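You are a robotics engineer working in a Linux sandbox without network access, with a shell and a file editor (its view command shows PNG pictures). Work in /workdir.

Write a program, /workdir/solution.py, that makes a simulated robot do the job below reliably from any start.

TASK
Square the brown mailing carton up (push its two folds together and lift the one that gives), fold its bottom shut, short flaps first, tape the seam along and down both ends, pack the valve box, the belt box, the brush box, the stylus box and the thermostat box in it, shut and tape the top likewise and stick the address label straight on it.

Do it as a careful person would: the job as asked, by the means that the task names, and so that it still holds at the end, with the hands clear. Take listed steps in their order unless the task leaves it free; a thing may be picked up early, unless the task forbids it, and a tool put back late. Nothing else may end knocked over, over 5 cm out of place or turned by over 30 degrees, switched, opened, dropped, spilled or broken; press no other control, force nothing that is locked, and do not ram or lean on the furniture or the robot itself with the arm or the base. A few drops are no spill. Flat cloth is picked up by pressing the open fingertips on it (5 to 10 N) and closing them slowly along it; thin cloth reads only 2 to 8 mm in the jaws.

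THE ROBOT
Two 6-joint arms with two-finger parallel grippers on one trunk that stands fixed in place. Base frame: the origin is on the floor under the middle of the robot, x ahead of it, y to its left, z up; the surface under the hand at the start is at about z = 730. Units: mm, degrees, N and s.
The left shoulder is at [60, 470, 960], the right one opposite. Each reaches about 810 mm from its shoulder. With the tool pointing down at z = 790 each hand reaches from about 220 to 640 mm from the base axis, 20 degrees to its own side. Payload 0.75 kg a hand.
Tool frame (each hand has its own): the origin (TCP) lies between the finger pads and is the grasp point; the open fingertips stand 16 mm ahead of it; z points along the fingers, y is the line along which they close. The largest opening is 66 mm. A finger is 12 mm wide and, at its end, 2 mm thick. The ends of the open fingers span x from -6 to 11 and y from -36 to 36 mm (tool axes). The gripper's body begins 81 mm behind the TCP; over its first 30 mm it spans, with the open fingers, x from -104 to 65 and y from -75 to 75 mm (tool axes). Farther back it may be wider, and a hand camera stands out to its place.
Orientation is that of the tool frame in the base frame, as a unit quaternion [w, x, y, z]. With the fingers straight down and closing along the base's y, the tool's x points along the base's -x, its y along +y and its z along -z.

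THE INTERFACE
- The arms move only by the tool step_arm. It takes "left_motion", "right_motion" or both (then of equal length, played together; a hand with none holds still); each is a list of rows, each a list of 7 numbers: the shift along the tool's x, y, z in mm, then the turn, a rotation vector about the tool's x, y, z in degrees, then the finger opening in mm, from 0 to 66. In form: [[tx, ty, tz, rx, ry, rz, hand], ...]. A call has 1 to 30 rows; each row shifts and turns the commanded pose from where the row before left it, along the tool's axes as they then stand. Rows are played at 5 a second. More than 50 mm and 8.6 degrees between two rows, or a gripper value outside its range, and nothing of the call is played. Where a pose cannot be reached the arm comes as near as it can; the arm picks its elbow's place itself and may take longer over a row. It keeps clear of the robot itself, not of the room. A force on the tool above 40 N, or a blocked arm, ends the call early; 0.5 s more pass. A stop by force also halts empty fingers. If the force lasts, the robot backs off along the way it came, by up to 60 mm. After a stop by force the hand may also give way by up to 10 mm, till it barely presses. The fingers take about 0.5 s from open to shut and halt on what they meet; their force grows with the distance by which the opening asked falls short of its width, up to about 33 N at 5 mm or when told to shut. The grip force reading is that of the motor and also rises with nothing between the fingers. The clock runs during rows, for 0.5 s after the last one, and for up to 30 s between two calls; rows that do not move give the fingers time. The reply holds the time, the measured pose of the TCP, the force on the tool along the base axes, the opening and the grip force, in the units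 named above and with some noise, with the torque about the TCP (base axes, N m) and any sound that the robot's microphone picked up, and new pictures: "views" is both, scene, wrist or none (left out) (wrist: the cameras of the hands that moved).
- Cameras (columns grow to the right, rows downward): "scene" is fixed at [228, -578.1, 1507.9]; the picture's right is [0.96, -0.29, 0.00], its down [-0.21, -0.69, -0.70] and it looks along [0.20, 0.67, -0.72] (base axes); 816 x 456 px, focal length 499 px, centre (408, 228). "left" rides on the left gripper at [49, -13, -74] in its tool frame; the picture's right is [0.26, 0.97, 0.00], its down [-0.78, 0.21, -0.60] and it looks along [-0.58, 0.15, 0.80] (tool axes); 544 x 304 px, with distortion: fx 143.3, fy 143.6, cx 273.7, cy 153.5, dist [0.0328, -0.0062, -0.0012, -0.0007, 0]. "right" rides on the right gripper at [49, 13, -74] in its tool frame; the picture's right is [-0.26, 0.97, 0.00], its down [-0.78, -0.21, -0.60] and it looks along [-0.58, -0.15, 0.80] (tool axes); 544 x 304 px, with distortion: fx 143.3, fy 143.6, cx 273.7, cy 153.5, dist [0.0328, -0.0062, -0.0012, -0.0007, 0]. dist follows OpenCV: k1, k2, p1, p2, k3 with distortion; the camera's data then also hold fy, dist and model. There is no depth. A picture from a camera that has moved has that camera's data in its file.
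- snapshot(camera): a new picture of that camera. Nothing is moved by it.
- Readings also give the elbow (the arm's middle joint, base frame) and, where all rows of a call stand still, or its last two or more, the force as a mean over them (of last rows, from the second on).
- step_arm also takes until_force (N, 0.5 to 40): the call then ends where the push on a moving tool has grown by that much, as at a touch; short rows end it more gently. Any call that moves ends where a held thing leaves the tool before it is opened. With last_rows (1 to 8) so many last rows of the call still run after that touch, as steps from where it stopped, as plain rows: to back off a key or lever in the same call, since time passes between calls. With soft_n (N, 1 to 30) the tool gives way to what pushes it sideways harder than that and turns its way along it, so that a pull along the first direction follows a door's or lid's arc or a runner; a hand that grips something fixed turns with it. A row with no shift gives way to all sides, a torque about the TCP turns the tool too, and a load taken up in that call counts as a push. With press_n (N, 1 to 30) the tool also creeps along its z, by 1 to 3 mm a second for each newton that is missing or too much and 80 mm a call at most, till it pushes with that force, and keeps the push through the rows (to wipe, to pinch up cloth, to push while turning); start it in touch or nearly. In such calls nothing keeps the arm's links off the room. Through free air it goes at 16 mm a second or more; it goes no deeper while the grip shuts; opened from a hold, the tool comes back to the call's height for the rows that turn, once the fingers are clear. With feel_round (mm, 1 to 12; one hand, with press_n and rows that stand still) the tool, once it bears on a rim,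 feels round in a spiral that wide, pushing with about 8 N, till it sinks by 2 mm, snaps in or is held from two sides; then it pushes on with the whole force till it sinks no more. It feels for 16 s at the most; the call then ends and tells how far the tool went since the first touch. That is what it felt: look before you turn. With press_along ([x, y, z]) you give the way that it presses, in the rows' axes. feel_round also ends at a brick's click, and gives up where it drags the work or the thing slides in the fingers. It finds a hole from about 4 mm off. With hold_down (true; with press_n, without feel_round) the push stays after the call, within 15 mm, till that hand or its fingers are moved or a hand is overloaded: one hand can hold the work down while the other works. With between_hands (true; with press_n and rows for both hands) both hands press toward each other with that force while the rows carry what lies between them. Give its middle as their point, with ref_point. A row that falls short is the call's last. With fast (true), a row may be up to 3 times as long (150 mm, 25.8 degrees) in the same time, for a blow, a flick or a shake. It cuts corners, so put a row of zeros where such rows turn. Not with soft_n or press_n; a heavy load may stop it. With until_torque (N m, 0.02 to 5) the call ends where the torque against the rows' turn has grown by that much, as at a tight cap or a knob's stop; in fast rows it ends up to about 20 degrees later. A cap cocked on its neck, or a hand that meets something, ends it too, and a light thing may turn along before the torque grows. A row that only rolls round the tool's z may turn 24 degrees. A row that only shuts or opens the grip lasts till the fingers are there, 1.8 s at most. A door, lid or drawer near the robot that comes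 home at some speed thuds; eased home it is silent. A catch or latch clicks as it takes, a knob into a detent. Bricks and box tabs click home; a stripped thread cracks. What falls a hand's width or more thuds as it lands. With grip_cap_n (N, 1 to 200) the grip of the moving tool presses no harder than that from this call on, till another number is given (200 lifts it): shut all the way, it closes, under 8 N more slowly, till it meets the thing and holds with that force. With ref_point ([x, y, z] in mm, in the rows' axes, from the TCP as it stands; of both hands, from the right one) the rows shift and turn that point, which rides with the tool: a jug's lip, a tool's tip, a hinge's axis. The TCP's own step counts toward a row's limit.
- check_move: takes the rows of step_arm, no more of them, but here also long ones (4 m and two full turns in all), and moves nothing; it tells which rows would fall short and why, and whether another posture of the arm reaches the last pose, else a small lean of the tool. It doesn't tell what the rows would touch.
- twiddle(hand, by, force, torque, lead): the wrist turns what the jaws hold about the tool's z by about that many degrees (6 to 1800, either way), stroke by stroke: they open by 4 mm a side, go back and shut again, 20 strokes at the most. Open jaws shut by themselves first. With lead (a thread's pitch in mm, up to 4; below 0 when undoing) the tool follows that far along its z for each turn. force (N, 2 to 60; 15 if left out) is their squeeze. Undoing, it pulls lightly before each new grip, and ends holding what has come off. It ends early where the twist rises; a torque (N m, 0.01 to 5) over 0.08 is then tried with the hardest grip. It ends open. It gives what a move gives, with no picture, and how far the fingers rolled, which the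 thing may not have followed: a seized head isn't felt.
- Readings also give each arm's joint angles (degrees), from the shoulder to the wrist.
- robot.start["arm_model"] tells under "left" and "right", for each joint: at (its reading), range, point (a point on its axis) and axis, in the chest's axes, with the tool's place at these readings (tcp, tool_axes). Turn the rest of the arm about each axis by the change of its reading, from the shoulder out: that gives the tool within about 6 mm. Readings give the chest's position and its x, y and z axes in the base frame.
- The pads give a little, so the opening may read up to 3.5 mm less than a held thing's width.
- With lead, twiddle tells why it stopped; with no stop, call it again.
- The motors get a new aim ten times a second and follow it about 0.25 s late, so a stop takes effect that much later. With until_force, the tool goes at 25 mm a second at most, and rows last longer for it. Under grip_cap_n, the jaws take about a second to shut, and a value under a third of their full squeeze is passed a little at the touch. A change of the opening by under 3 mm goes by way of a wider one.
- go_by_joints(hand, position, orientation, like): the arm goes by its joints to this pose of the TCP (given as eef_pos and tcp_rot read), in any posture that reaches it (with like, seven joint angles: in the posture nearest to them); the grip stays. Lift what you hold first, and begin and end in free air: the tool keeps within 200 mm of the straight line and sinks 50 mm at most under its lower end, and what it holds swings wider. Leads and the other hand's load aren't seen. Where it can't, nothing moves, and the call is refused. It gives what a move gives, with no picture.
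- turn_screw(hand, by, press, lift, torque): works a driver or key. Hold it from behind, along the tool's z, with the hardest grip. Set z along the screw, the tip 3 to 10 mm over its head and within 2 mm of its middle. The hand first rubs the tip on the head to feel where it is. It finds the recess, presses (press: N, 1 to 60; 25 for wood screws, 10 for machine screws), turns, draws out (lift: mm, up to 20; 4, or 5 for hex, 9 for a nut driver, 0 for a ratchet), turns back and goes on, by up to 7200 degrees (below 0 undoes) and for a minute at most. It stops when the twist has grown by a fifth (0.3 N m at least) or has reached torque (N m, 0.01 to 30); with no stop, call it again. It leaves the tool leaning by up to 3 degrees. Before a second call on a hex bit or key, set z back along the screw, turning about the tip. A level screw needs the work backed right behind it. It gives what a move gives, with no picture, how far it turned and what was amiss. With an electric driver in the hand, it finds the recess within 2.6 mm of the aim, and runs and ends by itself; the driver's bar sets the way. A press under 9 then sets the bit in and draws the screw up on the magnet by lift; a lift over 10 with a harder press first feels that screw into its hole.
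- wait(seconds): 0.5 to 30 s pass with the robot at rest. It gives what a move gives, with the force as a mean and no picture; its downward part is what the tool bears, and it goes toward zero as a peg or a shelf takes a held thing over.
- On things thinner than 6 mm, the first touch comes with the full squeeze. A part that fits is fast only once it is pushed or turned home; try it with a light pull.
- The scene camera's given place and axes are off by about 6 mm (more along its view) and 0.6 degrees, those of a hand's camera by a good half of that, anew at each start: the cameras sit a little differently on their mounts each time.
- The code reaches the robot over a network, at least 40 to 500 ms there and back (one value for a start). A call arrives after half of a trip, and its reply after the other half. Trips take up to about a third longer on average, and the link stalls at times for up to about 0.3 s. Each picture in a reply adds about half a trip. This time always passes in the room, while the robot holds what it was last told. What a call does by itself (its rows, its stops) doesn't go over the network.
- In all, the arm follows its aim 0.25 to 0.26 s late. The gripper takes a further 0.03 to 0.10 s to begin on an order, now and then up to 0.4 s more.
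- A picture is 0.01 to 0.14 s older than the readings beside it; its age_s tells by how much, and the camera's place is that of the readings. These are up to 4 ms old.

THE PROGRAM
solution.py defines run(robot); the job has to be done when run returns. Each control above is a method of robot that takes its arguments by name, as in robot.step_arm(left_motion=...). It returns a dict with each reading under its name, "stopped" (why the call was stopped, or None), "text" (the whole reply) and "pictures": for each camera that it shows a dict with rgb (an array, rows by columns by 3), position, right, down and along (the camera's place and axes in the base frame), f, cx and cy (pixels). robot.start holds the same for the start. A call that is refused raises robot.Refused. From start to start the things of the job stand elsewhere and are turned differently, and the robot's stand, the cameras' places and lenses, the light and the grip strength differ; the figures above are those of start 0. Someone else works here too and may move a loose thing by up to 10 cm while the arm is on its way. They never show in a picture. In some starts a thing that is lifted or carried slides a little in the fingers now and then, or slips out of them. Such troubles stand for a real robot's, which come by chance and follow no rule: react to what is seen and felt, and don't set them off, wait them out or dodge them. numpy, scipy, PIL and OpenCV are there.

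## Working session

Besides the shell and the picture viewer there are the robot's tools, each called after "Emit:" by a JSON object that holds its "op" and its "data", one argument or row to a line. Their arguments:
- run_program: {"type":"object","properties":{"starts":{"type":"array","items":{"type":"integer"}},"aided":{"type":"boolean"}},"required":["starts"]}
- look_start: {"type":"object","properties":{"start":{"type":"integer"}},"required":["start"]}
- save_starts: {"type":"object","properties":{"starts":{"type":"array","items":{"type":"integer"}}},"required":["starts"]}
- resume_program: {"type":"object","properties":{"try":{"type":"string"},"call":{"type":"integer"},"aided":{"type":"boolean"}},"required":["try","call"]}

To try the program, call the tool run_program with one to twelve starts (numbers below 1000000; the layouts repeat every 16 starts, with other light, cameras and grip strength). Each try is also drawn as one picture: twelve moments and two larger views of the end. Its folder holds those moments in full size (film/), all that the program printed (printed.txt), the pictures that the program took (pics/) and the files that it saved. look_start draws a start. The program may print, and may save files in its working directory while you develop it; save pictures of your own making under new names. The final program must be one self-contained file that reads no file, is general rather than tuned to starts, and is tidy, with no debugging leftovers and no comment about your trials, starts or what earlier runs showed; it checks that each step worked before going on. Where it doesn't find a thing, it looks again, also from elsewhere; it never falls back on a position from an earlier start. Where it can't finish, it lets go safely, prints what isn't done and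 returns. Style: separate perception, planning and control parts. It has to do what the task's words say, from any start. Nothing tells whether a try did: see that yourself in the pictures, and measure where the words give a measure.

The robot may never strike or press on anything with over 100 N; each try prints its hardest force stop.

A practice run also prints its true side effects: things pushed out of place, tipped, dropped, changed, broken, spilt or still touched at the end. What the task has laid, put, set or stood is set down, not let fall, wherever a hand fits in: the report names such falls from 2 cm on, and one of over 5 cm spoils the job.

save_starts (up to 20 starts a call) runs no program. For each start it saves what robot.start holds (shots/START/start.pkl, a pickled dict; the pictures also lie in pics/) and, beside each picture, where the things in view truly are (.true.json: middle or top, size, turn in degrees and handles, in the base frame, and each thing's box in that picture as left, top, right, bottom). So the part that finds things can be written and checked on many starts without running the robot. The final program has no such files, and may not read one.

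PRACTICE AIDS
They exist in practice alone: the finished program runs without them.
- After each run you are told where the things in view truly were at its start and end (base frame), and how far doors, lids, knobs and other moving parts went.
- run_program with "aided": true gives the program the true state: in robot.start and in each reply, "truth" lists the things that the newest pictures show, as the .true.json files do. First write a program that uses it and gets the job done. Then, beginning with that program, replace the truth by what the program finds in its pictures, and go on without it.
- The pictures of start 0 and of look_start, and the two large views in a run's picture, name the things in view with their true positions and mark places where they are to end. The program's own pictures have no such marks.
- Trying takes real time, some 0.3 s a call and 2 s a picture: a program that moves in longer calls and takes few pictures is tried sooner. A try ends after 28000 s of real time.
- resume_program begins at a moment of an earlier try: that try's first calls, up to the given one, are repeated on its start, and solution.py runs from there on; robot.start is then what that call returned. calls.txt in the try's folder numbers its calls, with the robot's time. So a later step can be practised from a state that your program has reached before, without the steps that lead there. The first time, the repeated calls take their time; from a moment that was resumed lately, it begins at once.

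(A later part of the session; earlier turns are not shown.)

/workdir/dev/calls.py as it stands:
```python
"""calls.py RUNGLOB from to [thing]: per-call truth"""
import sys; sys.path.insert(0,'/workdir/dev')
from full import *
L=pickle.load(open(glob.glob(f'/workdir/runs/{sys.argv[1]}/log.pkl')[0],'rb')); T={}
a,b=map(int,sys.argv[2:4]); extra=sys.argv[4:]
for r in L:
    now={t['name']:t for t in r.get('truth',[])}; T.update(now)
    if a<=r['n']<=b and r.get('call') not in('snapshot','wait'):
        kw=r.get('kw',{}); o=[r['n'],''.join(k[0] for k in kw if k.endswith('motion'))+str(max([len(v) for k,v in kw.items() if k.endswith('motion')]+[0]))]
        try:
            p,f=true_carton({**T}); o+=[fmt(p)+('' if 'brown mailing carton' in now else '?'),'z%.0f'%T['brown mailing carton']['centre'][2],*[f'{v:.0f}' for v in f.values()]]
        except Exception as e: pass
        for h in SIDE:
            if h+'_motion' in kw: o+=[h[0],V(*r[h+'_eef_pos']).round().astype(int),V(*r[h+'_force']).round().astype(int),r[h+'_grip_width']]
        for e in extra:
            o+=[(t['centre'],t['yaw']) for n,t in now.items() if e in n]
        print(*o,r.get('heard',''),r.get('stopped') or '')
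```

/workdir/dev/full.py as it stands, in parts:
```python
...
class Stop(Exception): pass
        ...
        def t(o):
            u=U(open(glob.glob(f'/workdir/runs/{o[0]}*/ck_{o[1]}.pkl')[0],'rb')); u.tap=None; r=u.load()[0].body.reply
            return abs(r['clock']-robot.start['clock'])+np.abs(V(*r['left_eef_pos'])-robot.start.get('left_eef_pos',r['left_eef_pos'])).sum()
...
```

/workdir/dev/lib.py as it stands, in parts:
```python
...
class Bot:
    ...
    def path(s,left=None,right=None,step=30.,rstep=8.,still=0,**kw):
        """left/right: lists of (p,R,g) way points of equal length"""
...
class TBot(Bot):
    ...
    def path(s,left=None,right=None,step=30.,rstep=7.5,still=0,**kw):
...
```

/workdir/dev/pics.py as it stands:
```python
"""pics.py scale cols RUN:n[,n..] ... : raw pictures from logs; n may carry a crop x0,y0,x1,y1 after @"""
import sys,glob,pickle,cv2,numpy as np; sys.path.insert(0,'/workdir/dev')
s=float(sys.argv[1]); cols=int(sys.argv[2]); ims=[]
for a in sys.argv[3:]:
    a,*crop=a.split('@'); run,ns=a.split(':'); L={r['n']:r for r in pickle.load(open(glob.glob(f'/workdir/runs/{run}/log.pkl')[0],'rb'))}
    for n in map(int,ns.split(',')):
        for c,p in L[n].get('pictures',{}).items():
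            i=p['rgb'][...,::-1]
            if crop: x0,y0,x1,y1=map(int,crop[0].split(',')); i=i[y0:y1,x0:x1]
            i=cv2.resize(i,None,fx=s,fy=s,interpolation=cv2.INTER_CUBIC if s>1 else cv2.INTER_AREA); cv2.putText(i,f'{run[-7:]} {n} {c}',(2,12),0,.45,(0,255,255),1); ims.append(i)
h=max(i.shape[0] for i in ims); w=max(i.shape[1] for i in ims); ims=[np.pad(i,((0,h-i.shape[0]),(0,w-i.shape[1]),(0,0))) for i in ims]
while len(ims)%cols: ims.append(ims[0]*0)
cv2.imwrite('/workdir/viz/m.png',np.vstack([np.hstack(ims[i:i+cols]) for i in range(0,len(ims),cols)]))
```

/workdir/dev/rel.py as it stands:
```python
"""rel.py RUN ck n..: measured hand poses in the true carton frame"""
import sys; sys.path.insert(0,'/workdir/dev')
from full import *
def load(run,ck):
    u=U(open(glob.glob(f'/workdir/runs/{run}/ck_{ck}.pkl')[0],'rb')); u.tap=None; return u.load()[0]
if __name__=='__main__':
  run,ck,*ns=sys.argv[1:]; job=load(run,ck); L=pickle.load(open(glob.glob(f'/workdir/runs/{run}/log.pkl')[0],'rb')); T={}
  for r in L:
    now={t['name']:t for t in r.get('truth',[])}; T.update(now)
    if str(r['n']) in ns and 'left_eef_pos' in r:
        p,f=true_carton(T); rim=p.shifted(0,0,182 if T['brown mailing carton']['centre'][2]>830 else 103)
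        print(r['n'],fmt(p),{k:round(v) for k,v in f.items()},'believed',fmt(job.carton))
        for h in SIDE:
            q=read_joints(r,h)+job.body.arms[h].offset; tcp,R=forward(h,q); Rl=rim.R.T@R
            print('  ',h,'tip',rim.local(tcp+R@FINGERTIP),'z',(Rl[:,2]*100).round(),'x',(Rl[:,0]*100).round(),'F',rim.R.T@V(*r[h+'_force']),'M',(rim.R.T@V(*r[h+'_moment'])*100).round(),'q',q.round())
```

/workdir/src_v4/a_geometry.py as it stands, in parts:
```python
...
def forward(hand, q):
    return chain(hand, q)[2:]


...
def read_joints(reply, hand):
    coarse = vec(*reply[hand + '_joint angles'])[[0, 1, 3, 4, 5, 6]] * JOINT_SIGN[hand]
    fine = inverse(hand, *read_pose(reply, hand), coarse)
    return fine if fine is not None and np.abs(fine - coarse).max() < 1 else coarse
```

```bash
cd /workdir/dev; cat > gh.py <<'E'
"""gh.py RUN a b: the gun's handle point and axis in the (calibrated) tool frame"""
from rel import *
run=sys.argv[1]; a,b=map(int,sys.argv[2:4]); job=load(run,6)
for r in pickle.load(open(f'/workdir/runs/{run}/log.pkl','rb')):
    g=[t for t in r.get('truth',[]) if t['name']=='red tape gun']
    if a<=r['n']<=b and g and 'right_eef_pos' in r and 15<r['right_grip_width']<30:
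        tcp,R=forward('right',read_joints(r,'right')+job.body.arms['right'].offset); c=(V(*g[0]['centre'])-tcp)@R; h=(V(*g[0]['handles'][0])-tcp)@R
        print(r['n'],c.round(),h.round(),'tilt %.0f'%np.degrees((c-h)[2]/95),r['right_grip_width'],r['right_gripper_force'],r.get('heard') or '')
E
python3 gh.py 071_start18 140 300; python3 - <<'E'
import glob,pickle,sys; sys.path.insert(0,'/workdir/dev')
import numpy as np, full
for d in sorted(glob.glob('/workdir/runs/07*')):
    L=pickle.load(open(d+'/log.pkl','rb')); f=[r['right_gripper_force'] for r in L if 21<r.get('right_grip_width',0)<22.3]
    print(d[-11:],np.median(f) if f else None)
E
```

```text
146 [ 50. -21.  -7.] [-42.   4.  -7.] tilt 0 22.7 26.1 
147 [ 49. -22.  -1.] [-45.  -6.  -7.] tilt 4 22.0 26.1 
148 [ 51. -21.  -2.] [-43.  -5.  -8.] tilt 4 22.0 26.3 
149 [ 53. -16.   1.] [-40.   1.  -5.] tilt 4 22.0 25.7 
150 [ 45. -16.   5.] [-48.   2.  -1.] tilt 4 22.0 25.7 
151 [ 50. -19.   2.] [-44.  -2.  -1.] tilt 2 22.0 26.1 
153 [ 47. -23.  -0.] [-47.  -7.  -5.] tilt 3 22.0 26.2 
154 [ 47. -22.  -0.] [-47.  -6.  -5.] tilt 3 22.0 25.8 
155 [ 46. -22.  -1.] [-47.  -5.  -6.] tilt 3 22.0 26.1 
156 [ 46. -22.  -1.] [-47.  -6.  -5.] tilt 3 22.0 26.0 
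157 [ 44. -30.  -1.] [-45.   2.  -6.] tilt 3 24.1 25.8 
158 [ 44. -32.  -1.] [-45.   3.  -5.] tilt 3 24.2 26.2 rip
159 [ 44. -32.  -1.] [-44.   3.  -6.] tilt 3 24.5 26.3 rip
160 [ 51. -23.   1.] [-42.  -5.  -7.] tilt 5 22.0 25.9 
161 [ 51. -23.   0.] [-41.  -5.  -8.] tilt 5 21.7 25.9 
162 [ 52. -21.  -1.] [-43.  -6.  -7.] tilt 4 21.8 25.8 rip, rip
163 [ 51. -22.  -1.] [-43.  -6.  -6.] tilt 3 21.9 26.2 rip
164 [ 51. -22.  -2.] [-43.  -5.  -6.] tilt 3 21.9 27.1 
165 [ 50. -21.  -2.] [-43.  -5.  -7.] tilt 3 21.9 26.2 
166 [ 50. -21.  -4.] [-43.  -4.  -6.] tilt 1 21.9 25.7 rip, rip
167 [ 50. -22.  -5.] [-44.  -4.  -4.] tilt -0 21.9 26.1 rip
168 [ 49. -24.  -5.] [-43.  -1.  -5.] tilt -0 22.3 26.4 rip
169 [ 52. -20.  -5.] [-42.  -4.  -4.] tilt -1 21.7 25.9 rip
170 [ 55. -11.  -6.] [-40. -10.  -3.] tilt -1 23.9 26.7 
171 [ 55. -11.  -6.] [-39. -11.  -4.] tilt -2 23.9 25.9 
172 [ 56. -11.  -7.] [-39. -12.  -3.] tilt -2 23.9 25.8 
173 [ 55. -11.  -6.] [-41. -12.  -4.] tilt -1 24.0 26.3 
174 [ 54. -21.  -1.] [-40.  -5.  -7.] tilt 4 21.6 25.2 
175 [ 54. -21.  -1.] [-39.  -6.  -6.] tilt 3 21.6 26.0 
176 [ 54. -21.  -1.] [-40.  -6.  -7.] tilt 3 21.6 26.5 
177 [ 58. -19.   4.] [-36.  -4.  -3.] tilt 4 21.6 25.7 snap
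179 [ 53. -14.   5.] [-41.   0.  -2.] tilt 4 21.6 26.4 
180 [ 61. -15.   1.] [-32.   0.  -5.] tilt 4 21.6 25.9 
181 [ 59. -21.  -1.] [-35.  -6.  -9.] tilt 5 21.6 26.4 
182 [ 56. -22.  -1.] [-37.  -7.  -8.] tilt 4 21.6 26.1 
183 [ 59. -18.  -6.] [-34.  -1.  -9.] tilt 2 21.6 26.2 
219 [ 53. -17.  -5.] [-41.   0.  -6.] tilt 0 21.7 26.2 
220 [ 45. -22.  15.] [-48.  -6.  16.] tilt -1 21.6 26.0 
221 [ 48. -21.  14.] [-45.  -5.  16.] tilt -1 21.6 25.7 
222 [ 50. -16.  16.] [-43.   0.  19.] tilt -2 21.6 25.8 
223 [ 43. -15.  20.] [-51.   1.  23.] tilt -2 21.6 25.8 
224 [ 48. -19.  18.] [-46.  -4.  22.] tilt -2 21.6 26.1 
226 [ 44. -23.  15.] [-50.  -6.  19.] tilt -3 21.6 25.9 
227 [ 44. -22.  15.] [-50.  -6.  19.] tilt -3 21.6 25.6 
228 [ 44. -22.  15.] [-50.  -6.  19.] tilt -2 21.6 26.0 
229 [ 43. -22.  15.] [-50.  -6.  19.] tilt -2 21.6 25.8 
230 [ 44. -21.  16.] [-49.  -6.  19.] tilt -2 21.6 25.7 
231 [ 42. -29.  15.] [-48.   2.  19.] tilt -2 23.8 26.4 
232 [ 41. -30.  15.] [-48.   3.  18.] tilt -2 23.9 26.6 
233 [ 41. -30.  15.] [-48.   2.  19.] tilt -3 23.8 26.0 
234 [ 47. -24.  15.] [-46.  -6.  18.] tilt -2 21.9 26.0 
235 [ 48. -23.  14.] [-45.  -6.  19.] tilt -3 21.9 25.9 
236 [ 48. -22.  15.] [-46.  -5.  19.] tilt -3 21.9 25.8 rip, rip
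237 [ 47. -22.  14.] [-46.  -5.  18.] tilt -2 21.9 25.7 rip
238 [ 47. -23.  15.] [-45.  -5.  18.] tilt -2 21.9 25.7 
239 [ 48. -21.  14.] [-46.  -4.  18.] tilt -2 21.9 26.2 
240 [ 47. -22.  14.] [-47.  -4.  18.] tilt -2 21.9 25.6 rip, rip
241 [ 47. -21.  14.] [-46.  -4.  17.] tilt -2 21.9 26.0 rip
242 [ 48. -23.  14.] [-45.  -2.  17.] tilt -2 21.9 25.7 
243 [ 52. -20.  10.] [-41.  -4.  21.] tilt -7 21.8 26.1 rip, rip
244 [ 56. -10.  11.] [-38. -12.  22.] tilt -6 24.3 26.1 snap
245 [ 56. -10.  11.] [-38. -12.  22.] tilt -7 24.5 26.2 
246 [ 56. -10.  11.] [-38. -12.  23.] tilt -7 24.6 25.8 
247 [ 56. -11.  14.] [-39. -12.  21.] tilt -4 24.5 26.2 
248 [ 54. -21.  13.] [-40.  -5.  22.] tilt -5 22.0 26.2 
249 [ 54. -21.  13.] [-39.  -6.  22.] tilt -5 21.5 25.9 
250 [ 54. -21.  13.] [-39.  -5.  22.] tilt -5 21.5 26.4 
251 [ 59. -18.  17.] [-35.  -3.  26.] tilt -6 21.5 26.1 
253 [ 53. -15.  19.] [-41.   1.  26.] tilt -5 21.5 25.9 
254 [ 61. -15.  15.] [-33.   1.  22.] tilt -5 21.5 26.0 
255 [ 59. -21.  13.] [-35.  -5.  20.] tilt -4 21.5 25.5 
256 [ 56. -22.  13.] [-37.  -7.  21.] tilt -5 21.8 25.8 
257 [ 60. -18.   4.] [-34.  -0.   7.] tilt -2 21.9 26.2 
293 [ 54. -16.  -6.] [-40.  -2.  -7.] tilt 0 21.9 25.6 
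294 [ 50. -23.  -2.] [-43.  -6.  -6.] tilt 3 21.7 26.3 
295 [ 52. -22.  -2.] [-41.  -5.  -6.] tilt 3 21.7 26.0 
296 [ 55. -16.   0.] [-38.   0.  -4.] tilt 2 21.7 26.2 
297 [ 47. -16.   4.] [-47.   1.   0.] tilt 2 21.7 25.4 
298 [ 51. -20.   2.] [-42.  -3.   0.] tilt 1 21.7 25.9 
070_start18 None
070_start20 26.05
070_start21 32.9
070_start23 23.0
070_start24 None
070_start25 None
070_start26 29.1
070_start27 30.0
071_start18 26.0
071_start24 21.0
071_start25 33.1
071_start28 27.9
071_start29 33.0
071_start30 30.0
071_start31 22.8
071_start33 None
```

View /workdir/runs/071_start18/film.png

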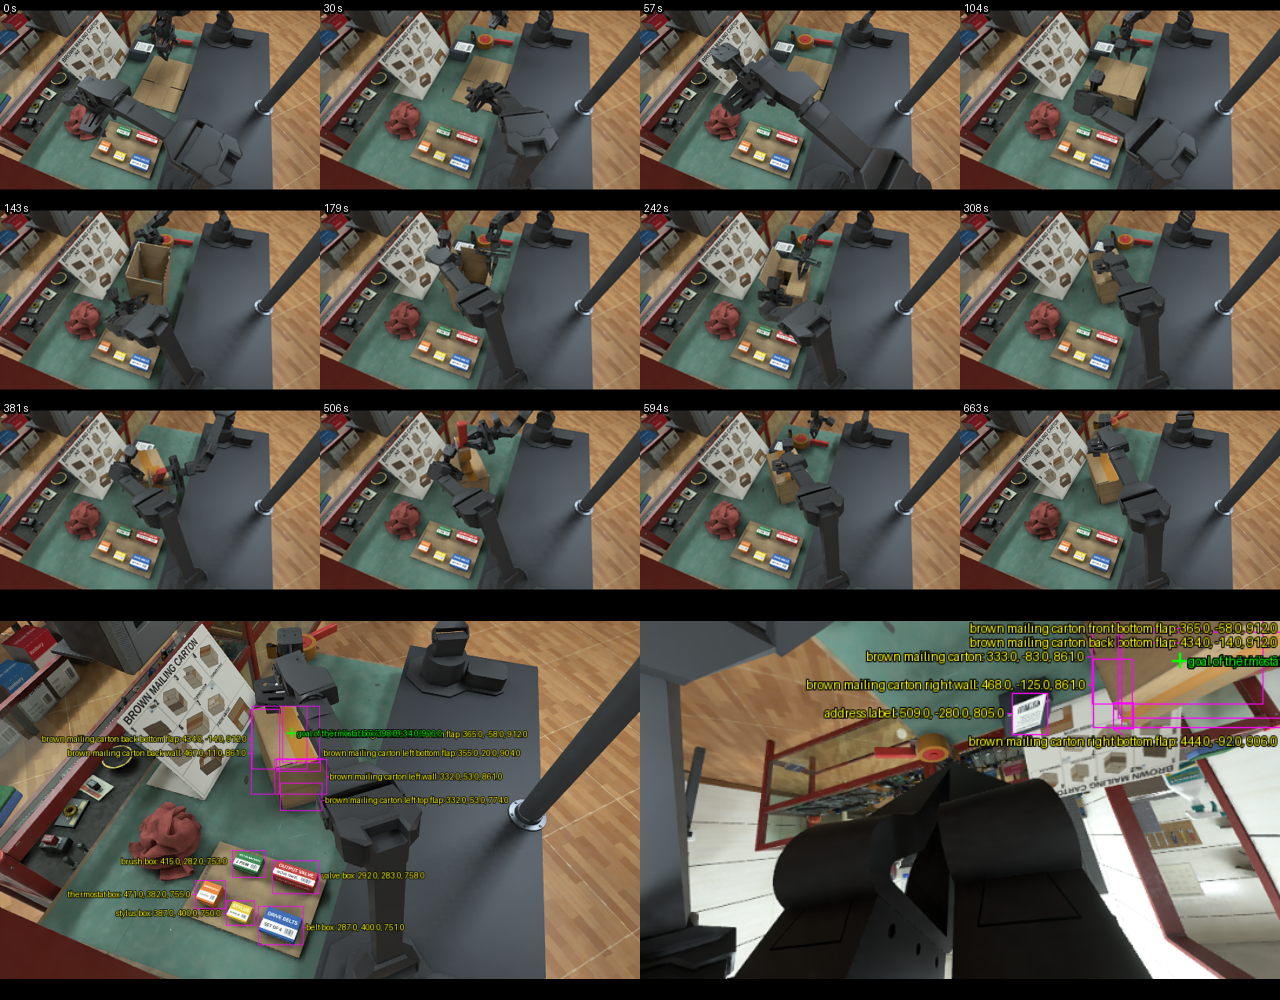

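```bash
cd /workdir/dev; python3 pics.py 1.6 2 071_start18:139,144,152,178; cat > bs.py <<'E'
"""bs.py RUNPREFIX: how the boxes move in the left hand while held"""
from rel import *
for d in sorted(sum((glob.glob(f'/workdir/runs/{a}*') for a in sys.argv[1:]),[])):
    run=d.split('/')[-1]
    try: job=load(run,9)
    except Exception: continue
    o={}
    for r in pickle.load(open(d+'/log.pkl','rb')):
        if r.get('left_gripper_force',0)>15 and r['left_grip_width']>25:
            tcp,R=forward('left',read_joints(r,'left')+job.body.arms['left'].offset)
            for t in r.get('truth',[]):
                if t['name'].endswith(' box') and np.linalg.norm(V(*t['centre'])-tcp)<45: o.setdefault(t['name'][:5],[]).append((V(*t['centre'])-tcp)@R)
    print(run,*[f'{k} {v[0].round()}>{v[-1].round()}' for k,v in o.items()])
E
python3 bs.py 07
```

```text
070_start20 valve [15.  6. 19.]>[17.  3. 20.] belt  [16.  5. 16.]>[23. -2. 18.] brush [10.  4. 15.]>[14.  2. 16.] stylu [ 8.  5. 17.]>[15. -2. 19.] therm [-2. -5. 16.]>[ 1.  3. 17.]
070_start21 valve [26.  3. 19.]>[25. -2. 19.] belt  [25.  3. 16.]>[12.  0. 13.] brush [23.  4. 28.]>[21. -2. 26.] stylu [19.  4. 19.]>[ 8.  1. 14.] therm [ 6. -7. 12.]>[ 6. -2. 10.]
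070_start23 valve [24. -7. 21.]>[23. -2. 21.] belt  [25. -7. 25.]>[14.  0. 24.] brush [11.  5. 17.]>[19. -2. 20.] stylu [ 9.  6. 16.]>[12. -0. 17.] therm [ 5.  7. 11.]>[ 5. -1. 12.]
070_start26 valve [27.  1. 19.]>[23. -4. 19.] belt  [24.  1. 15.]>[14.  3. 15.] brush [23.  1. 14.]>[18. -3. 14.] stylu [17.  2. 17.]>[ 7.  2. 17.] therm [ 7.  2. 12.]>[ 2. -3. 14.]
070_start27 valve [15.  1. 19.]>[19. -3. 20.] belt  [20.  1. 18.]>[16.  3. 18.] brush [23.  1. 16.]>[17. -3. 16.] stylu [16. -0. 20.]>[12.  3. 20.] therm [-5. -0. 17.]>[-1. -3. 17.]
071_start25 valve [18. 12. 21.]>[24. -2. 22.] belt  [ 25. -13.  20.]>[17. -1. 20.] brush [17. -9. 15.]>[18. -2. 17.] stylu [ 8.  9. 16.]>[10. -1. 18.] therm [ 4. -7. 15.]>[ 2. -0. 16.]
071_start28 valve [13.  0. 17.]>[19.  4. 19.] belt  [13.  0. 20.]>[17. -4. 20.] brush [12.  1. 15.]>[19.  4. 16.] stylu [ 9.  1. 15.]>[13. -4. 15.] therm [ 7. -0. 12.]>[ 2.  4. 13.]
071_start29 valve [12. -1. 19.]>[16.  6. 20.] belt  [16. -2. 18.]>[27. -5. 21.] brush [11. -2. 17.]>[15.  6. 17.] stylu [ 3. -2. 14.]>[14. -5. 17.] therm [-4. -3. 22.]>[ 2.  6. 21.]
071_start30 valve [29.  4. 21.]>[25. -3. 21.] belt  [21.  4. 18.]>[13.  1. 17.] brush [26.  2. 16.]>[21. -3. 16.] stylu [18.  2. 20.]>[11.  0. 18.] therm [-2.  6. 15.]>[ 2. -1. 14.]
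```

View /workdir/viz/m.png

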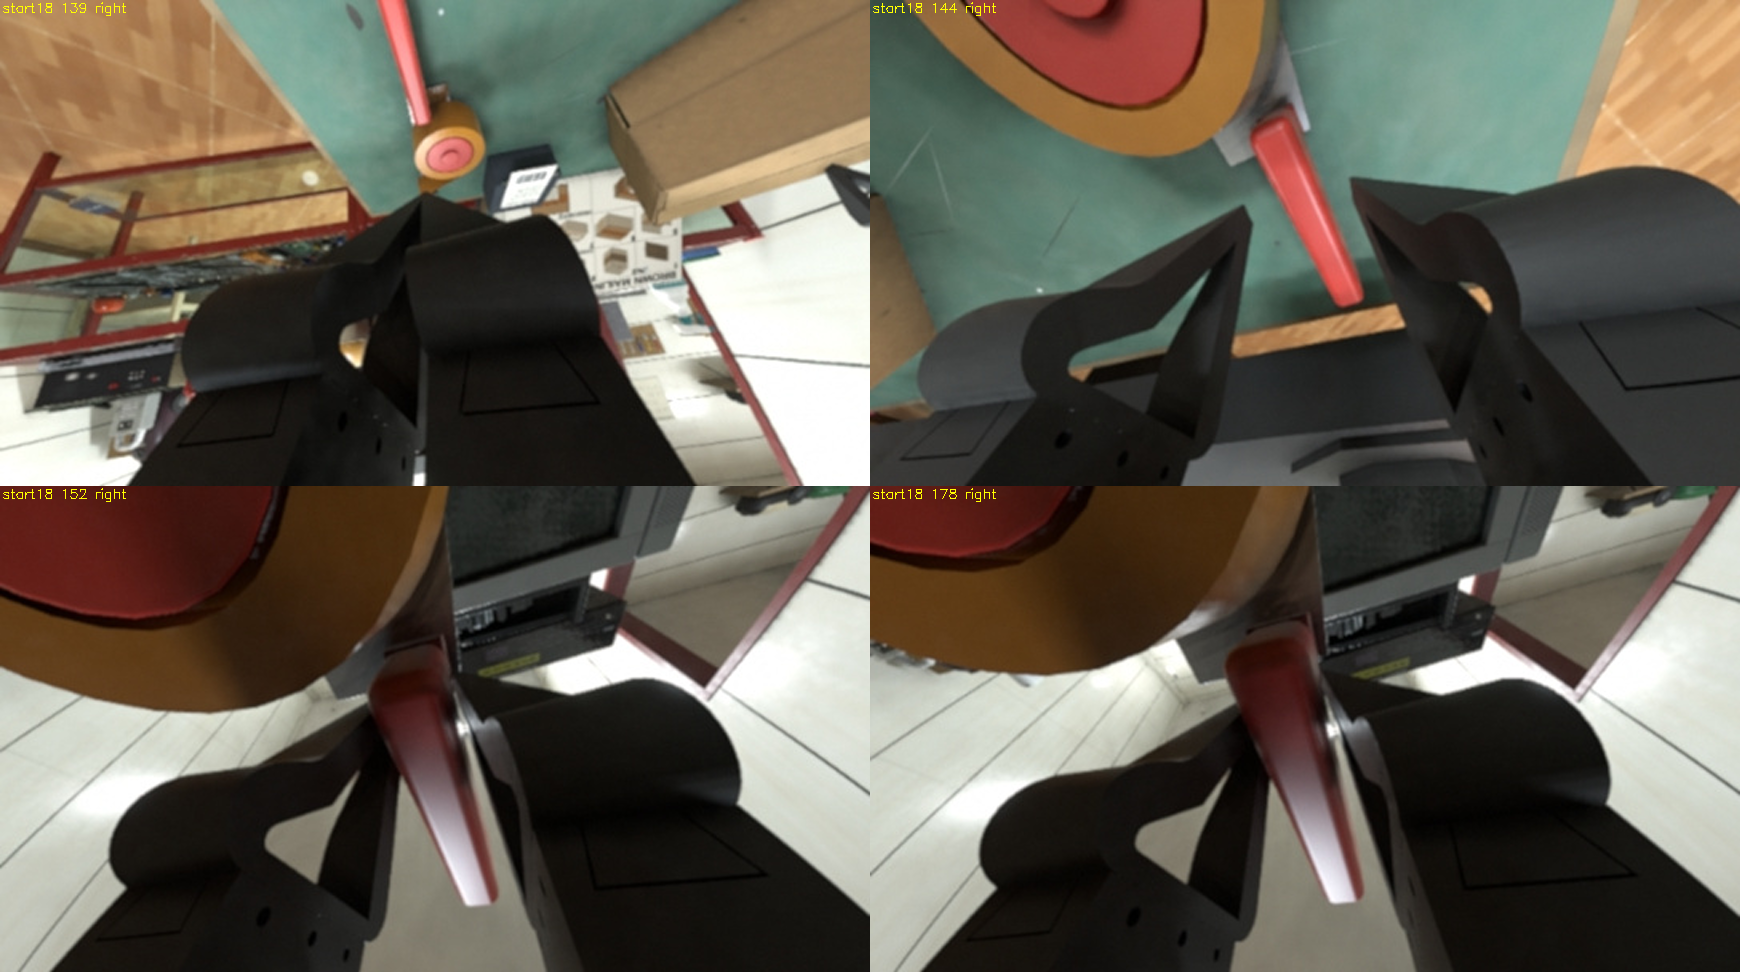

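```bash
cd /workdir/runs; for s in 25 31 33; do echo == $s; sed -n '/STEP 2 /,/STEP 6 /p' 071_start$s/dev.txt | cut -c1-175 | head -42; done; grep -h -e "-- long" -e "-- over" 071*/dev.txt | cut -c1-120
```

```text
== 25
STEP 2 stand it on its top flaps call 76 t=136
  80 -- clasp l dp [1. 0. 2.] F [-4. 15.  6.] 59.9 r dp [ 0. -2.  1.] F [ -6. -16.   7.] 59.7
  81 -- rolled l dp [-4. -1.  1.] F [-8. 12.  1.] 60.1 r dp [ 4. -4.  3.] F [ -5. -14.   2.] 59.7
  90 carton (356,38,-81.2) 5 -8 0 0.96 213 guess (355,36,-83.0) true (354,37,-80.0) 2 0 0 0 0
STEP 3 spread the long bottom flaps call 90 t=167
  96 -- flared l dp [-10. -10.   8.] F [-9.  3.  4.] 0.1 r dp [15. -2. 11.] F [7. 5. 5.] 0.0
  102 carton (352,35,-84.3) 5 3 -23 0.86 190 guess (356,38,-81.2) true (351,33,-81.0) 2 0 0 -23 -28
  106 carton (353,30,-82.2) 3 -19 -27 0.95 174 guess (356,38,-81.2) true (351,33,-81.0) 2 0 0 -23 -28
STEP 4 fold the short bottom flaps call 106 t=196
  111 -- short l dp [-2.  5. -3.] F [ 2. -5.  4.] 7.9 r dp [1. 0. 6.] F [0. 8. 7.] 7.9
  117 carton (346,34,-86.4) 3 33 -15 0.76 192 guess (353,30,-82.2) true (349,34,-80.0) 1 96 93 -23 -28
STEP 5 fold the long bottom flaps call 117 t=228
  119 -- across l dp [3. 2. 7.] F [-2.  2. 28.] 0.0 r dp [-1. -4.  0.] F [1. 2. 2.] 0.2
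  122 -- long l dp [17. 11.  6.] F [ 5.  2. 24.] 0.0 r dp [-28.  10.   8.] F [-6. -3. 18.] 0.2
Trouble with "fold the long bottom flaps": a long flap does not go down
   at ['fold_long:178'] call 122
   bB=-28 fB=21 lB=113 rB=93 fT=-8 lT=0 bW=92 lW=88
STEP 5 fold the long bottom flaps call 132 t=259
  136 carton (400,25,-77.3) -2 17 51 0.86 197 guess (346,34,-86.4) true (400,29,-76.0) -1 96 93 14 -28
  149 carton (360,38,-80.0) 2 21 -2 0.92 235 guess (355,36,-83.0) true (359,41,-79.0) 2 95 93 14 -28
  151 -- across l dp [2. 2. 6.] F [-0.  0. 26.] 0.0 r dp [ 1. -1.  3.] F [ 2.  0. -2.] 0.3
  154 -- long l dp [6. 6. 6.] F [ 2. -1. 24.] 0.0 r dp [-14.   8.   6.] F [-5. -3. 18.] 0.3
  158 -- long l dp [10.  6.  8.] F [ 2.  4. 20.] 0.0 r dp [-11.   6.   5.] F [-2. -0. 15.] 0.3
  165 carton (366,40,-78.1) 2 40 51 0.81 266 guess (360,38,-80.0) true (364,43,-77.0) 2 96 93 53 53
STEP 6 tape the bottom call 165 t=337
== 31
STEP 2 stand it on its top flaps call 107 t=220
  110 -- clasp l dp [ 3. -1. -1.] F [ 0. 10.  2.] 59.8 r dp [-2.  0.  1.] F [ -3. -12.   4.] 59.5
  111 -- rolled l dp [ 3. -1.  1.] F [-6. 12.  1.] 60.1 r dp [0. 0. 4.] F [ -6. -12.   2.] 60.0
  120 carton (349,38,-89.1) -1 -4 8 0.95 207 guess (349,39,-86.2) true (349,39,-88.0) -2 0 -0 0 0
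STEP 3 spread the long bottom flaps call 120 t=252
  126 -- flared l dp [ -7. -11.   7.] F [-7.  2.  5.] 0.0 r dp [13. -3.  7.] F [7. 3. 5.] 0.1
  132 carton (346,31,-89.7) 0 -23 -15 0.93 225 guess (349,38,-89.1) true (347,35,-88.0) 0 0 -0 -26 -30
STEP 4 fold the short bottom flaps call 132 t=280
  137 -- short l dp [-2.  3. -3.] F [-0. -4.  5.] 8.3 r dp [-2.  2.  7.] F [ 2.  9. 10.] 7.6
  143 carton (344,32,-88.8) 4 -27 0 0.85 233 guess (346,31,-89.7) true (343,33,-88.0) 1 96 93 -26 -30
STEP 5 fold the long bottom flaps call 143 t=314
  145 -- across l dp [2. 2. 7.] F [-3.  3. 26.] 0.0 r dp [-2. -0. -0.] F [2. 3. 1.] 0.0
  148 -- long l dp [14.  8.  6.] F [ 3.  2. 23.] 0.0 r dp [-32.  11.   5.] F [-8. -2. 19.] 0.0
Trouble with "fold the long bottom flaps": a long flap does not go down
   at ['fold_long:178'] call 148
   bB=-30 fB=26 lB=114 rB=93 fT=-7 lT=0 bW=92 lW=88
STEP 5 fold the long bottom flaps call 158 t=346
  162 carton (397,24,-79.2) 0 14 51 0.88 198 guess (344,32,-88.8) true (398,28,-79.0) -0 96 93 13 -30
  175 carton (351,39,-84.5) 2 17 17 0.88 222 guess (349,39,-86.2) true (352,40,-84.0) 2 96 93 13 -30
  177 -- across l dp [3. 2. 6.] F [ 2.  0. 25.] 0.1 r dp [ 1. -1.  2.] F [ 1.  0. -1.] 0.0
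  180 -- long l dp [4. 1. 6.] F [ 1. -1. 24.] 0.1 r dp [-12.   6.   5.] F [-1.  3. 16.] 0.0
  184 -- long l dp [11.  5.  9.] F [ 3.  1. 20.] 0.1 r dp [-12.   6.   5.] F [-0.  1. 15.] 0.0
  191 carton (355,36,-83.0) 2 44 55 0.87 271 guess (351,39,-84.5) true (355,40,-82.0) 2 96 93 53 53
STEP 6 tape the bottom call 191 t=428
== 33
STEP 2 stand it on its top flaps call 107 t=254
  111 -- clasp l dp [3. 2. 0.] F [-4. 14.  2.] 59.8 r dp [ 3. -3.  1.] F [ -4. -15.   6.] 60.3
  112 -- rolled l dp [-1. -0. -0.] F [-10.  12.   2.] 59.9 r dp [ 6. -5.  4.] F [ -5. -14.   1.] 60.2
  121 carton (385,50,-76.5) 2 0 -4 0.95 143 guess (389,55,-78.3) true (382,46,-77.0) 3 0 -0 0 0
STEP 3 spread the long bottom flaps call 121 t=290
  125 -- flared l dp [ -7. -10.   8.] F [-10.   3.   4.] 0.1 r dp [11. -4.  9.] F [7. 6. 4.] 0.0
  131 carton (389,46,-77.5) 2 -30 -27 0.96 159 guess (385,50,-76.5) true (382,42,-78.0) 2 0 -0 -26 -28
STEP 4 fold the short bottom flaps call 131 t=315
  136 -- short l dp [-2.  6. -4.] F [ 2. -5.  5.] 8.0 r dp [1. 1. 5.] F [1. 8. 9.] 7.7
  142 carton (386,45,-74.8) 5 -30 -34 0.83 157 guess (389,46,-77.5) true (380,38,-77.0) 1 96 93 -26 -28
STEP 5 fold the long bottom flaps call 142 t=350
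  144 -- across l dp [2. 4. 3.] F [-2.  2. 22.] 0.0 r dp [-1. -1. -3.] F [2. 4. 2.] 0.0
  147 -- long l dp [ 8. 12. -4.] F [ 3.  0. 19.] 0.0 r dp [-13.  -2. -18.] F [-3. -1.  6.] 0.0
  151 -- long l dp [-2.  3. -3.] F [-0.  1. 14.] 0.0 r dp [-11.  -6. -26.] F [-1. -0.  2.] 0.0
  158 carton (464,92,-37.6) 1 6 -28 0.97 195 guess (386,45,-74.8) true (462,86,-38.0) 2 96 93 3 -28
STEP 6 tape the bottom call 158 t=403
  54 -- over l dp [-3. -1. -1.] F [-0. -1. -4.] 60.2 r dp [ 4. -1.  3.] F [-2. -4.  6.] 60.1
  104 -- long l dp [-0.  0.  5.] F [-1.  0. 25.] 0.2 r dp [-8.  5.  3.] F [ 1.  4. 14.] 0.0
  108 -- long l dp [8. 4. 8.] F [ 2.  2. 19.] 0.2 r dp [-10.   5.   4.] F [ 0.  2. 14.] 0.0
  67 -- over l dp [-2. -1.  1.] F [ 0.  1. -3.] 59.5 r dp [2. 1. 1.] F [-2. -5.  4.] 59.2
  114 -- long l dp [3. 1. 5.] F [-0. -2. 24.] 0.0 r dp [-4.  2.  4.] F [ 0. -0. 15.] 0.0
  118 -- long l dp [11.  4.  9.] F [ 0.  3. 19.] 0.0 r dp [-5.  3.  4.] F [-0. -0. 15.] 0.0
  68 -- over l dp [ 5. -1.  1.] F [ 1. -1. -4.] 60.3 r dp [ 3. -0.  3.] F [-2. -4.  7.] 59.5
  122 -- long l dp [17. 11.  6.] F [ 5.  2. 24.] 0.0 r dp [-28.  10.   8.] F [-6. -3. 18.] 0.2
  154 -- long l dp [6. 6. 6.] F [ 2. -1. 24.] 0.0 r dp [-14.   8.   6.] F [-5. -3. 18.] 0.3
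  158 -- long l dp [10.  6.  8.] F [ 2.  4. 20.] 0.0 r dp [-11.   6.   5.] F [-2. -0. 15.] 0.3
  411 -- long l dp [-0.  1.  5.] F [-6.  5. 28.] 0.0 r dp [-1.  1.  6.] F [-3. -8. 13.] 0.0
  415 -- long l dp [4. 1. 8.] F [-0.  3. 18.] 0.0 r dp [-2.  2.  6.] F [-2. -5. 14.] 0.0
  66 -- over l dp [-0. -1. -2.] F [-1.  1. -4.] 59.8 r dp [-4.  3.  4.] F [-2. -6.  6.] 60.0
  131 -- long l dp [4. 1. 5.] F [ 2. -4. 25.] 0.0 r dp [-24.  10.   6.] F [-3.  4. 16.] 0.0
  135 -- long l dp [10.  4.  7.] F [ 3.  1. 18.] 0.0 r dp [-21.   9.   5.] F [-3.  2. 15.] 0.0
  361 -- long l dp [2. 0. 5.] F [-6.  4. 26.] 0.1 r dp [-0. -1.  4.] F [-0. -3. 16.] 0.4
  365 -- long l dp [7. 4. 7.] F [-2.  5. 20.] 0.1 r dp [-1. -1.  5.] F [-0. -2. 15.] 0.4
  68 -- over l dp [ 2. -2. -1.] F [ 1. -1. -2.] 60.5 r dp [1. 1. 1.] F [-4. -7.  4.] 59.5
  117 -- long l dp [7. 6. 4.] F [-1. -1. 24.] 0.0 r dp [-10.   6.   6.] F [-2. -0. 17.] 0.2
  121 -- long l dp [14.  7.  8.] F [ 2.  4. 22.] 0.0 r dp [-9.  5.  5.] F [ 0.  0. 15.] 0.2
  388 -- long l dp [-1. -1.  5.] F [-4.  4. 24.] 0.0 r dp [-1.  1.  5.] F [ -4. -10.  17.] 0.0
  392 -- long l dp [6. 2. 8.] F [ 2.  2. 20.] 0.0 r dp [-1.  2.  5.] F [-4. -5. 15.] 0.0
  81 -- over l dp [ 0.  1. -3.] F [ 0. -1. -4.] 60.0 r dp [ 2. -3.  4.] F [-3. -4.  6.] 59.8
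  130 -- long l dp [6. 2. 5.] F [ 4. -0. 23.] 0.0 r dp [-12.   4.   5.] F [-3. -4. 18.] 0.2
  134 -- long l dp [11.  5.  8.] F [ 3.  1. 19.] 0.0 r dp [-11.   3.   5.] F [-4. -4. 16.] 0.2
  390 -- long l dp [3. 0. 4.] F [-5.  4. 24.] 0.0 r dp [-1.  1.  4.] F [ -8. -14.  17.] 0.0
  394 -- long l dp [9. 3. 8.] F [ 0.  3. 20.] 0.0 r dp [1. 2. 5.] F [ -3. -10.  15.] 0.0
  99 -- over l dp [ 1. -3.  4.] F [ 0. -1. -3.] 60.6 r dp [ 2. -1.  1.] F [-3. -6.  5.] 59.4
  148 -- long l dp [14.  8.  6.] F [ 3.  2. 23.] 0.0 r dp [-32.  11.   5.] F [-8. -2. 19.] 0.0
  180 -- long l dp [4. 1. 6.] F [ 1. -1. 24.] 0.1 r dp [-12.   6.   5.] F [-1.  3. 16.] 0.0
  184 -- long l dp [11.  5.  9.] F [ 3.  1. 20.] 0.1 r dp [-12.   6.   5.] F [-0.  1. 15.] 0.0
  99 -- over l dp [-1. -1. -1.] F [-1.  1. -4.] 60.5 r dp [ 1. -1.  3.] F [-4. -6.  4.] 60.6
  147 -- long l dp [ 8. 12. -4.] F [ 3.  0. 19.] 0.0 r dp [-13.  -2. -18.] F [-3. -1.  6.] 0.0
  151 -- long l dp [-2.  3. -3.] F [-0.  1. 14.] 0.0 r dp [-11.  -6. -26.] F [-1. -0.  2.] 0.0
```

```bash
cd /workdir/runs; for d in 064* 065* 070*; do echo $d $(grep -h -e "-- long" $d/dev.txt | head -1 | cut -c1-120); done; cd ../dev; python3 pics.py 1.8 2 071_start25:123@250,60,650,330 071_start31:149@250,60,650,330; cat rel.py; python3 calls.py 071_start25 118 124 | cut -c1-250
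```

```text
064_start1 131 -- long l dp [21. 11. 15.] F [ 6. 4. 24.] 0.0 r dp [-15. 6. 5.] F [-3. 0. 12.] 0.0
064_start11 115 -- long l dp [25. 9. 17.] F [ 8. 2. 17.] 0.1 r dp [-14. 7. 4.] F [-1. -0. 13.] 0.0
064_start12 115 -- long l dp [27. 11. 14.] F [10. -1. 16.] 0.2 r dp [-19. 6. 4.] F [-3. -2. 16.] 0.3
064_start15 125 -- long l dp [28. 9. 18.] F [11. 1. 18.] 0.0 r dp [-21. 6. 4.] F [-5. -2. 14.] 0.0
064_start2 127 -- long l dp [15. 6. 9.] F [ 5. 1. 14.] 0.0 r dp [-14. 7. 5.] F [-1. 2. 12.] 0.0
064_start4
064_start7 115 -- long l dp [27. 14. 17.] F [12. -1. 17.] 0.2 r dp [-17. 7. 5.] F [-2. -1. 15.] 0.1
064_start9 112 -- long l dp [27. 13. 19.] F [ 5. 5. 26.] 0.0 r dp [-16. 5. 5.] F [-1. 3. 14.] 0.0
065_start18 106 -- long bB=-27 fB=91 lB=111 rB=94 lT=0 bW=92 lW=88 rW=88 l dp [3. 0. 5.] F [ 0. -4. 23.] 0.2 r dp [-18. 6. 4.]
065_start19 144 -- long bB=-30 fB=91 lB=112 rB=93 lT=0 bW=92 lW=88 rW=88 l dp [1. 1. 5.] F [ 2. -3. 24.] 0.0 r dp [-18. 8. 4.]
065_start20 119 -- long bB=-30 fB=90 lB=108 rB=92 fT=-1 lT=0 bW=92 lW=88 rW=88 l dp [5. 1. 6.] F [ 2. -4. 20.] 0.2 r dp [-20. 10.
065_start21 179 -- long bB=-30 fB=91 lB=114 rB=94 lT=0 bW=92 lW=88 rW=88 l dp [2. 1. 6.] F [ 0. -1. 24.] 0.0 r dp [-12. 6. 5.]
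065_start22 116 -- long bB=-33 fB=91 lB=114 rB=94 lT=0 bW=92 lW=88 rW=88 l dp [5. 4. 6.] F [-1. -0. 25.] 0.0 r dp [-17. 9. 5.]
065_start24 173 -- long bB=-38 fB=91 lB=115 rB=94 lT=0 bW=92 lW=88 rW=88 l dp [5. 2. 6.] F [-2. 2. 27.] 0.2 r dp [-13. 9. 4.]
065_start25 114 -- long bB=-33 fB=91 lB=118 rB=94 lT=0 bW=92 lW=88 rW=88 l dp [6. 2. 6.] F [-1. 0. 27.] 0.0 r dp [-16. 7. 6.]
065_start28 144 -- long bB=-34 fB=91 lB=112 rB=93 fT=0 lT=0 bW=92 lW=88 rW=88 l dp [2. 2. 4.] F [ 2. -3. 22.] 0.1 r dp [-19. 8.
070_start18
070_start20 144 -- long l dp [7. 5. 6.] F [ 1. -3. 20.] 0.0 r dp [-15. 8. 6.] F [-2. 2. 17.] 0.0
070_start21 116 -- long l dp [6. 3. 6.] F [ 3. -2. 23.] 0.2 r dp [-17. 7. 5.] F [-2. 0. 18.] 0.0
070_start23 119 -- long l dp [6. 6. 5.] F [ 0. -1. 23.] 0.0 r dp [-14. 6. 6.] F [-2. 3. 15.] 0.0
070_start24
070_start25
070_start26 120 -- long l dp [4. 3. 4.] F [ 0. 0. 24.] 0.0 r dp [-14. 7. 3.] F [-1. 3. 14.] 0.0
070_start27 116 -- long l dp [8. 6. 5.] F [ 2. -2. 24.] 0.0 r dp [-8. 4. 5.] F [-1. 1. 16.] 0.0
"""rel.py RUN ck n..: measured hand poses in the true carton frame"""
import sys; sys.path.insert(0,'/workdir/dev')
from full import *
def load(run,ck):
    u=U(open(glob.glob(f'/workdir/runs/{run}/ck_{ck}.pkl')[0],'rb')); u.tap=None; return u.load()[0]
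if __name__=='__main__':
  run,ck,*ns=sys.argv[1:]; job=load(run,ck); L=pickle.load(open(glob.glob(f'/workdir/runs/{run}/log.pkl')[0],'rb')); T={}
  for r in L:
    now={t['name']:t for t in r.get('truth',[])}; T.update(now)
    if str(r['n']) in ns and 'left_eef_pos' in r:
        p,f=true_carton(T); rim=p.shifted(0,0,182 if T['brown mailing carton']['centre'][2]>830 else 103)
        print(r['n'],fmt(p),{k:round(v) for k,v in f.items()},'believed',fmt(job.carton))
        for h in SIDE:
            q=read_joints(r,h)+job.body.arms[h].offset; tcp,R=forward(h,q); Rl=rim.R.T@R
            print('  ',h,'tip',rim.local(tcp+R@FINGERTIP),'z',(Rl[:,2]*100).round(),'x',(Rl[:,0]*100).round(),'F',rim.R.T@V(*r[h+'_force']),'M',(rim.R.T@V(*r[h+'_moment'])*100).round(),'q',q.round())
118 l12 (349,34,-80.0) z861 1 96 93 -23 -28 l [ 376  134 1045] [ 1 -1  3] 0.0  
119 l15 (350,34,-80.0) z861 1 109 93 -23 -28 l [386 133 932] [-2  2 28] 0.0  
120 r21 (350,34,-80.0) z861 1 112 93 -23 -28 r [ 164   29 1016] [-1 -7 -2] 0.2  
121 r4 (350,34,-80.0) z861 1 113 93 -23 -28 r [160  29 942] [0 0 5] 0.2  
122 r23 (373,42,-75.0) z861 2 113 93 21 -28 r [274  52 930] [-6 -3 18] 0.2  
124 l3 (382,40,-81.0) z861 -2 97 93 26 -28 l [384 143 937] [ 5 -3 -3] 0.0  
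```

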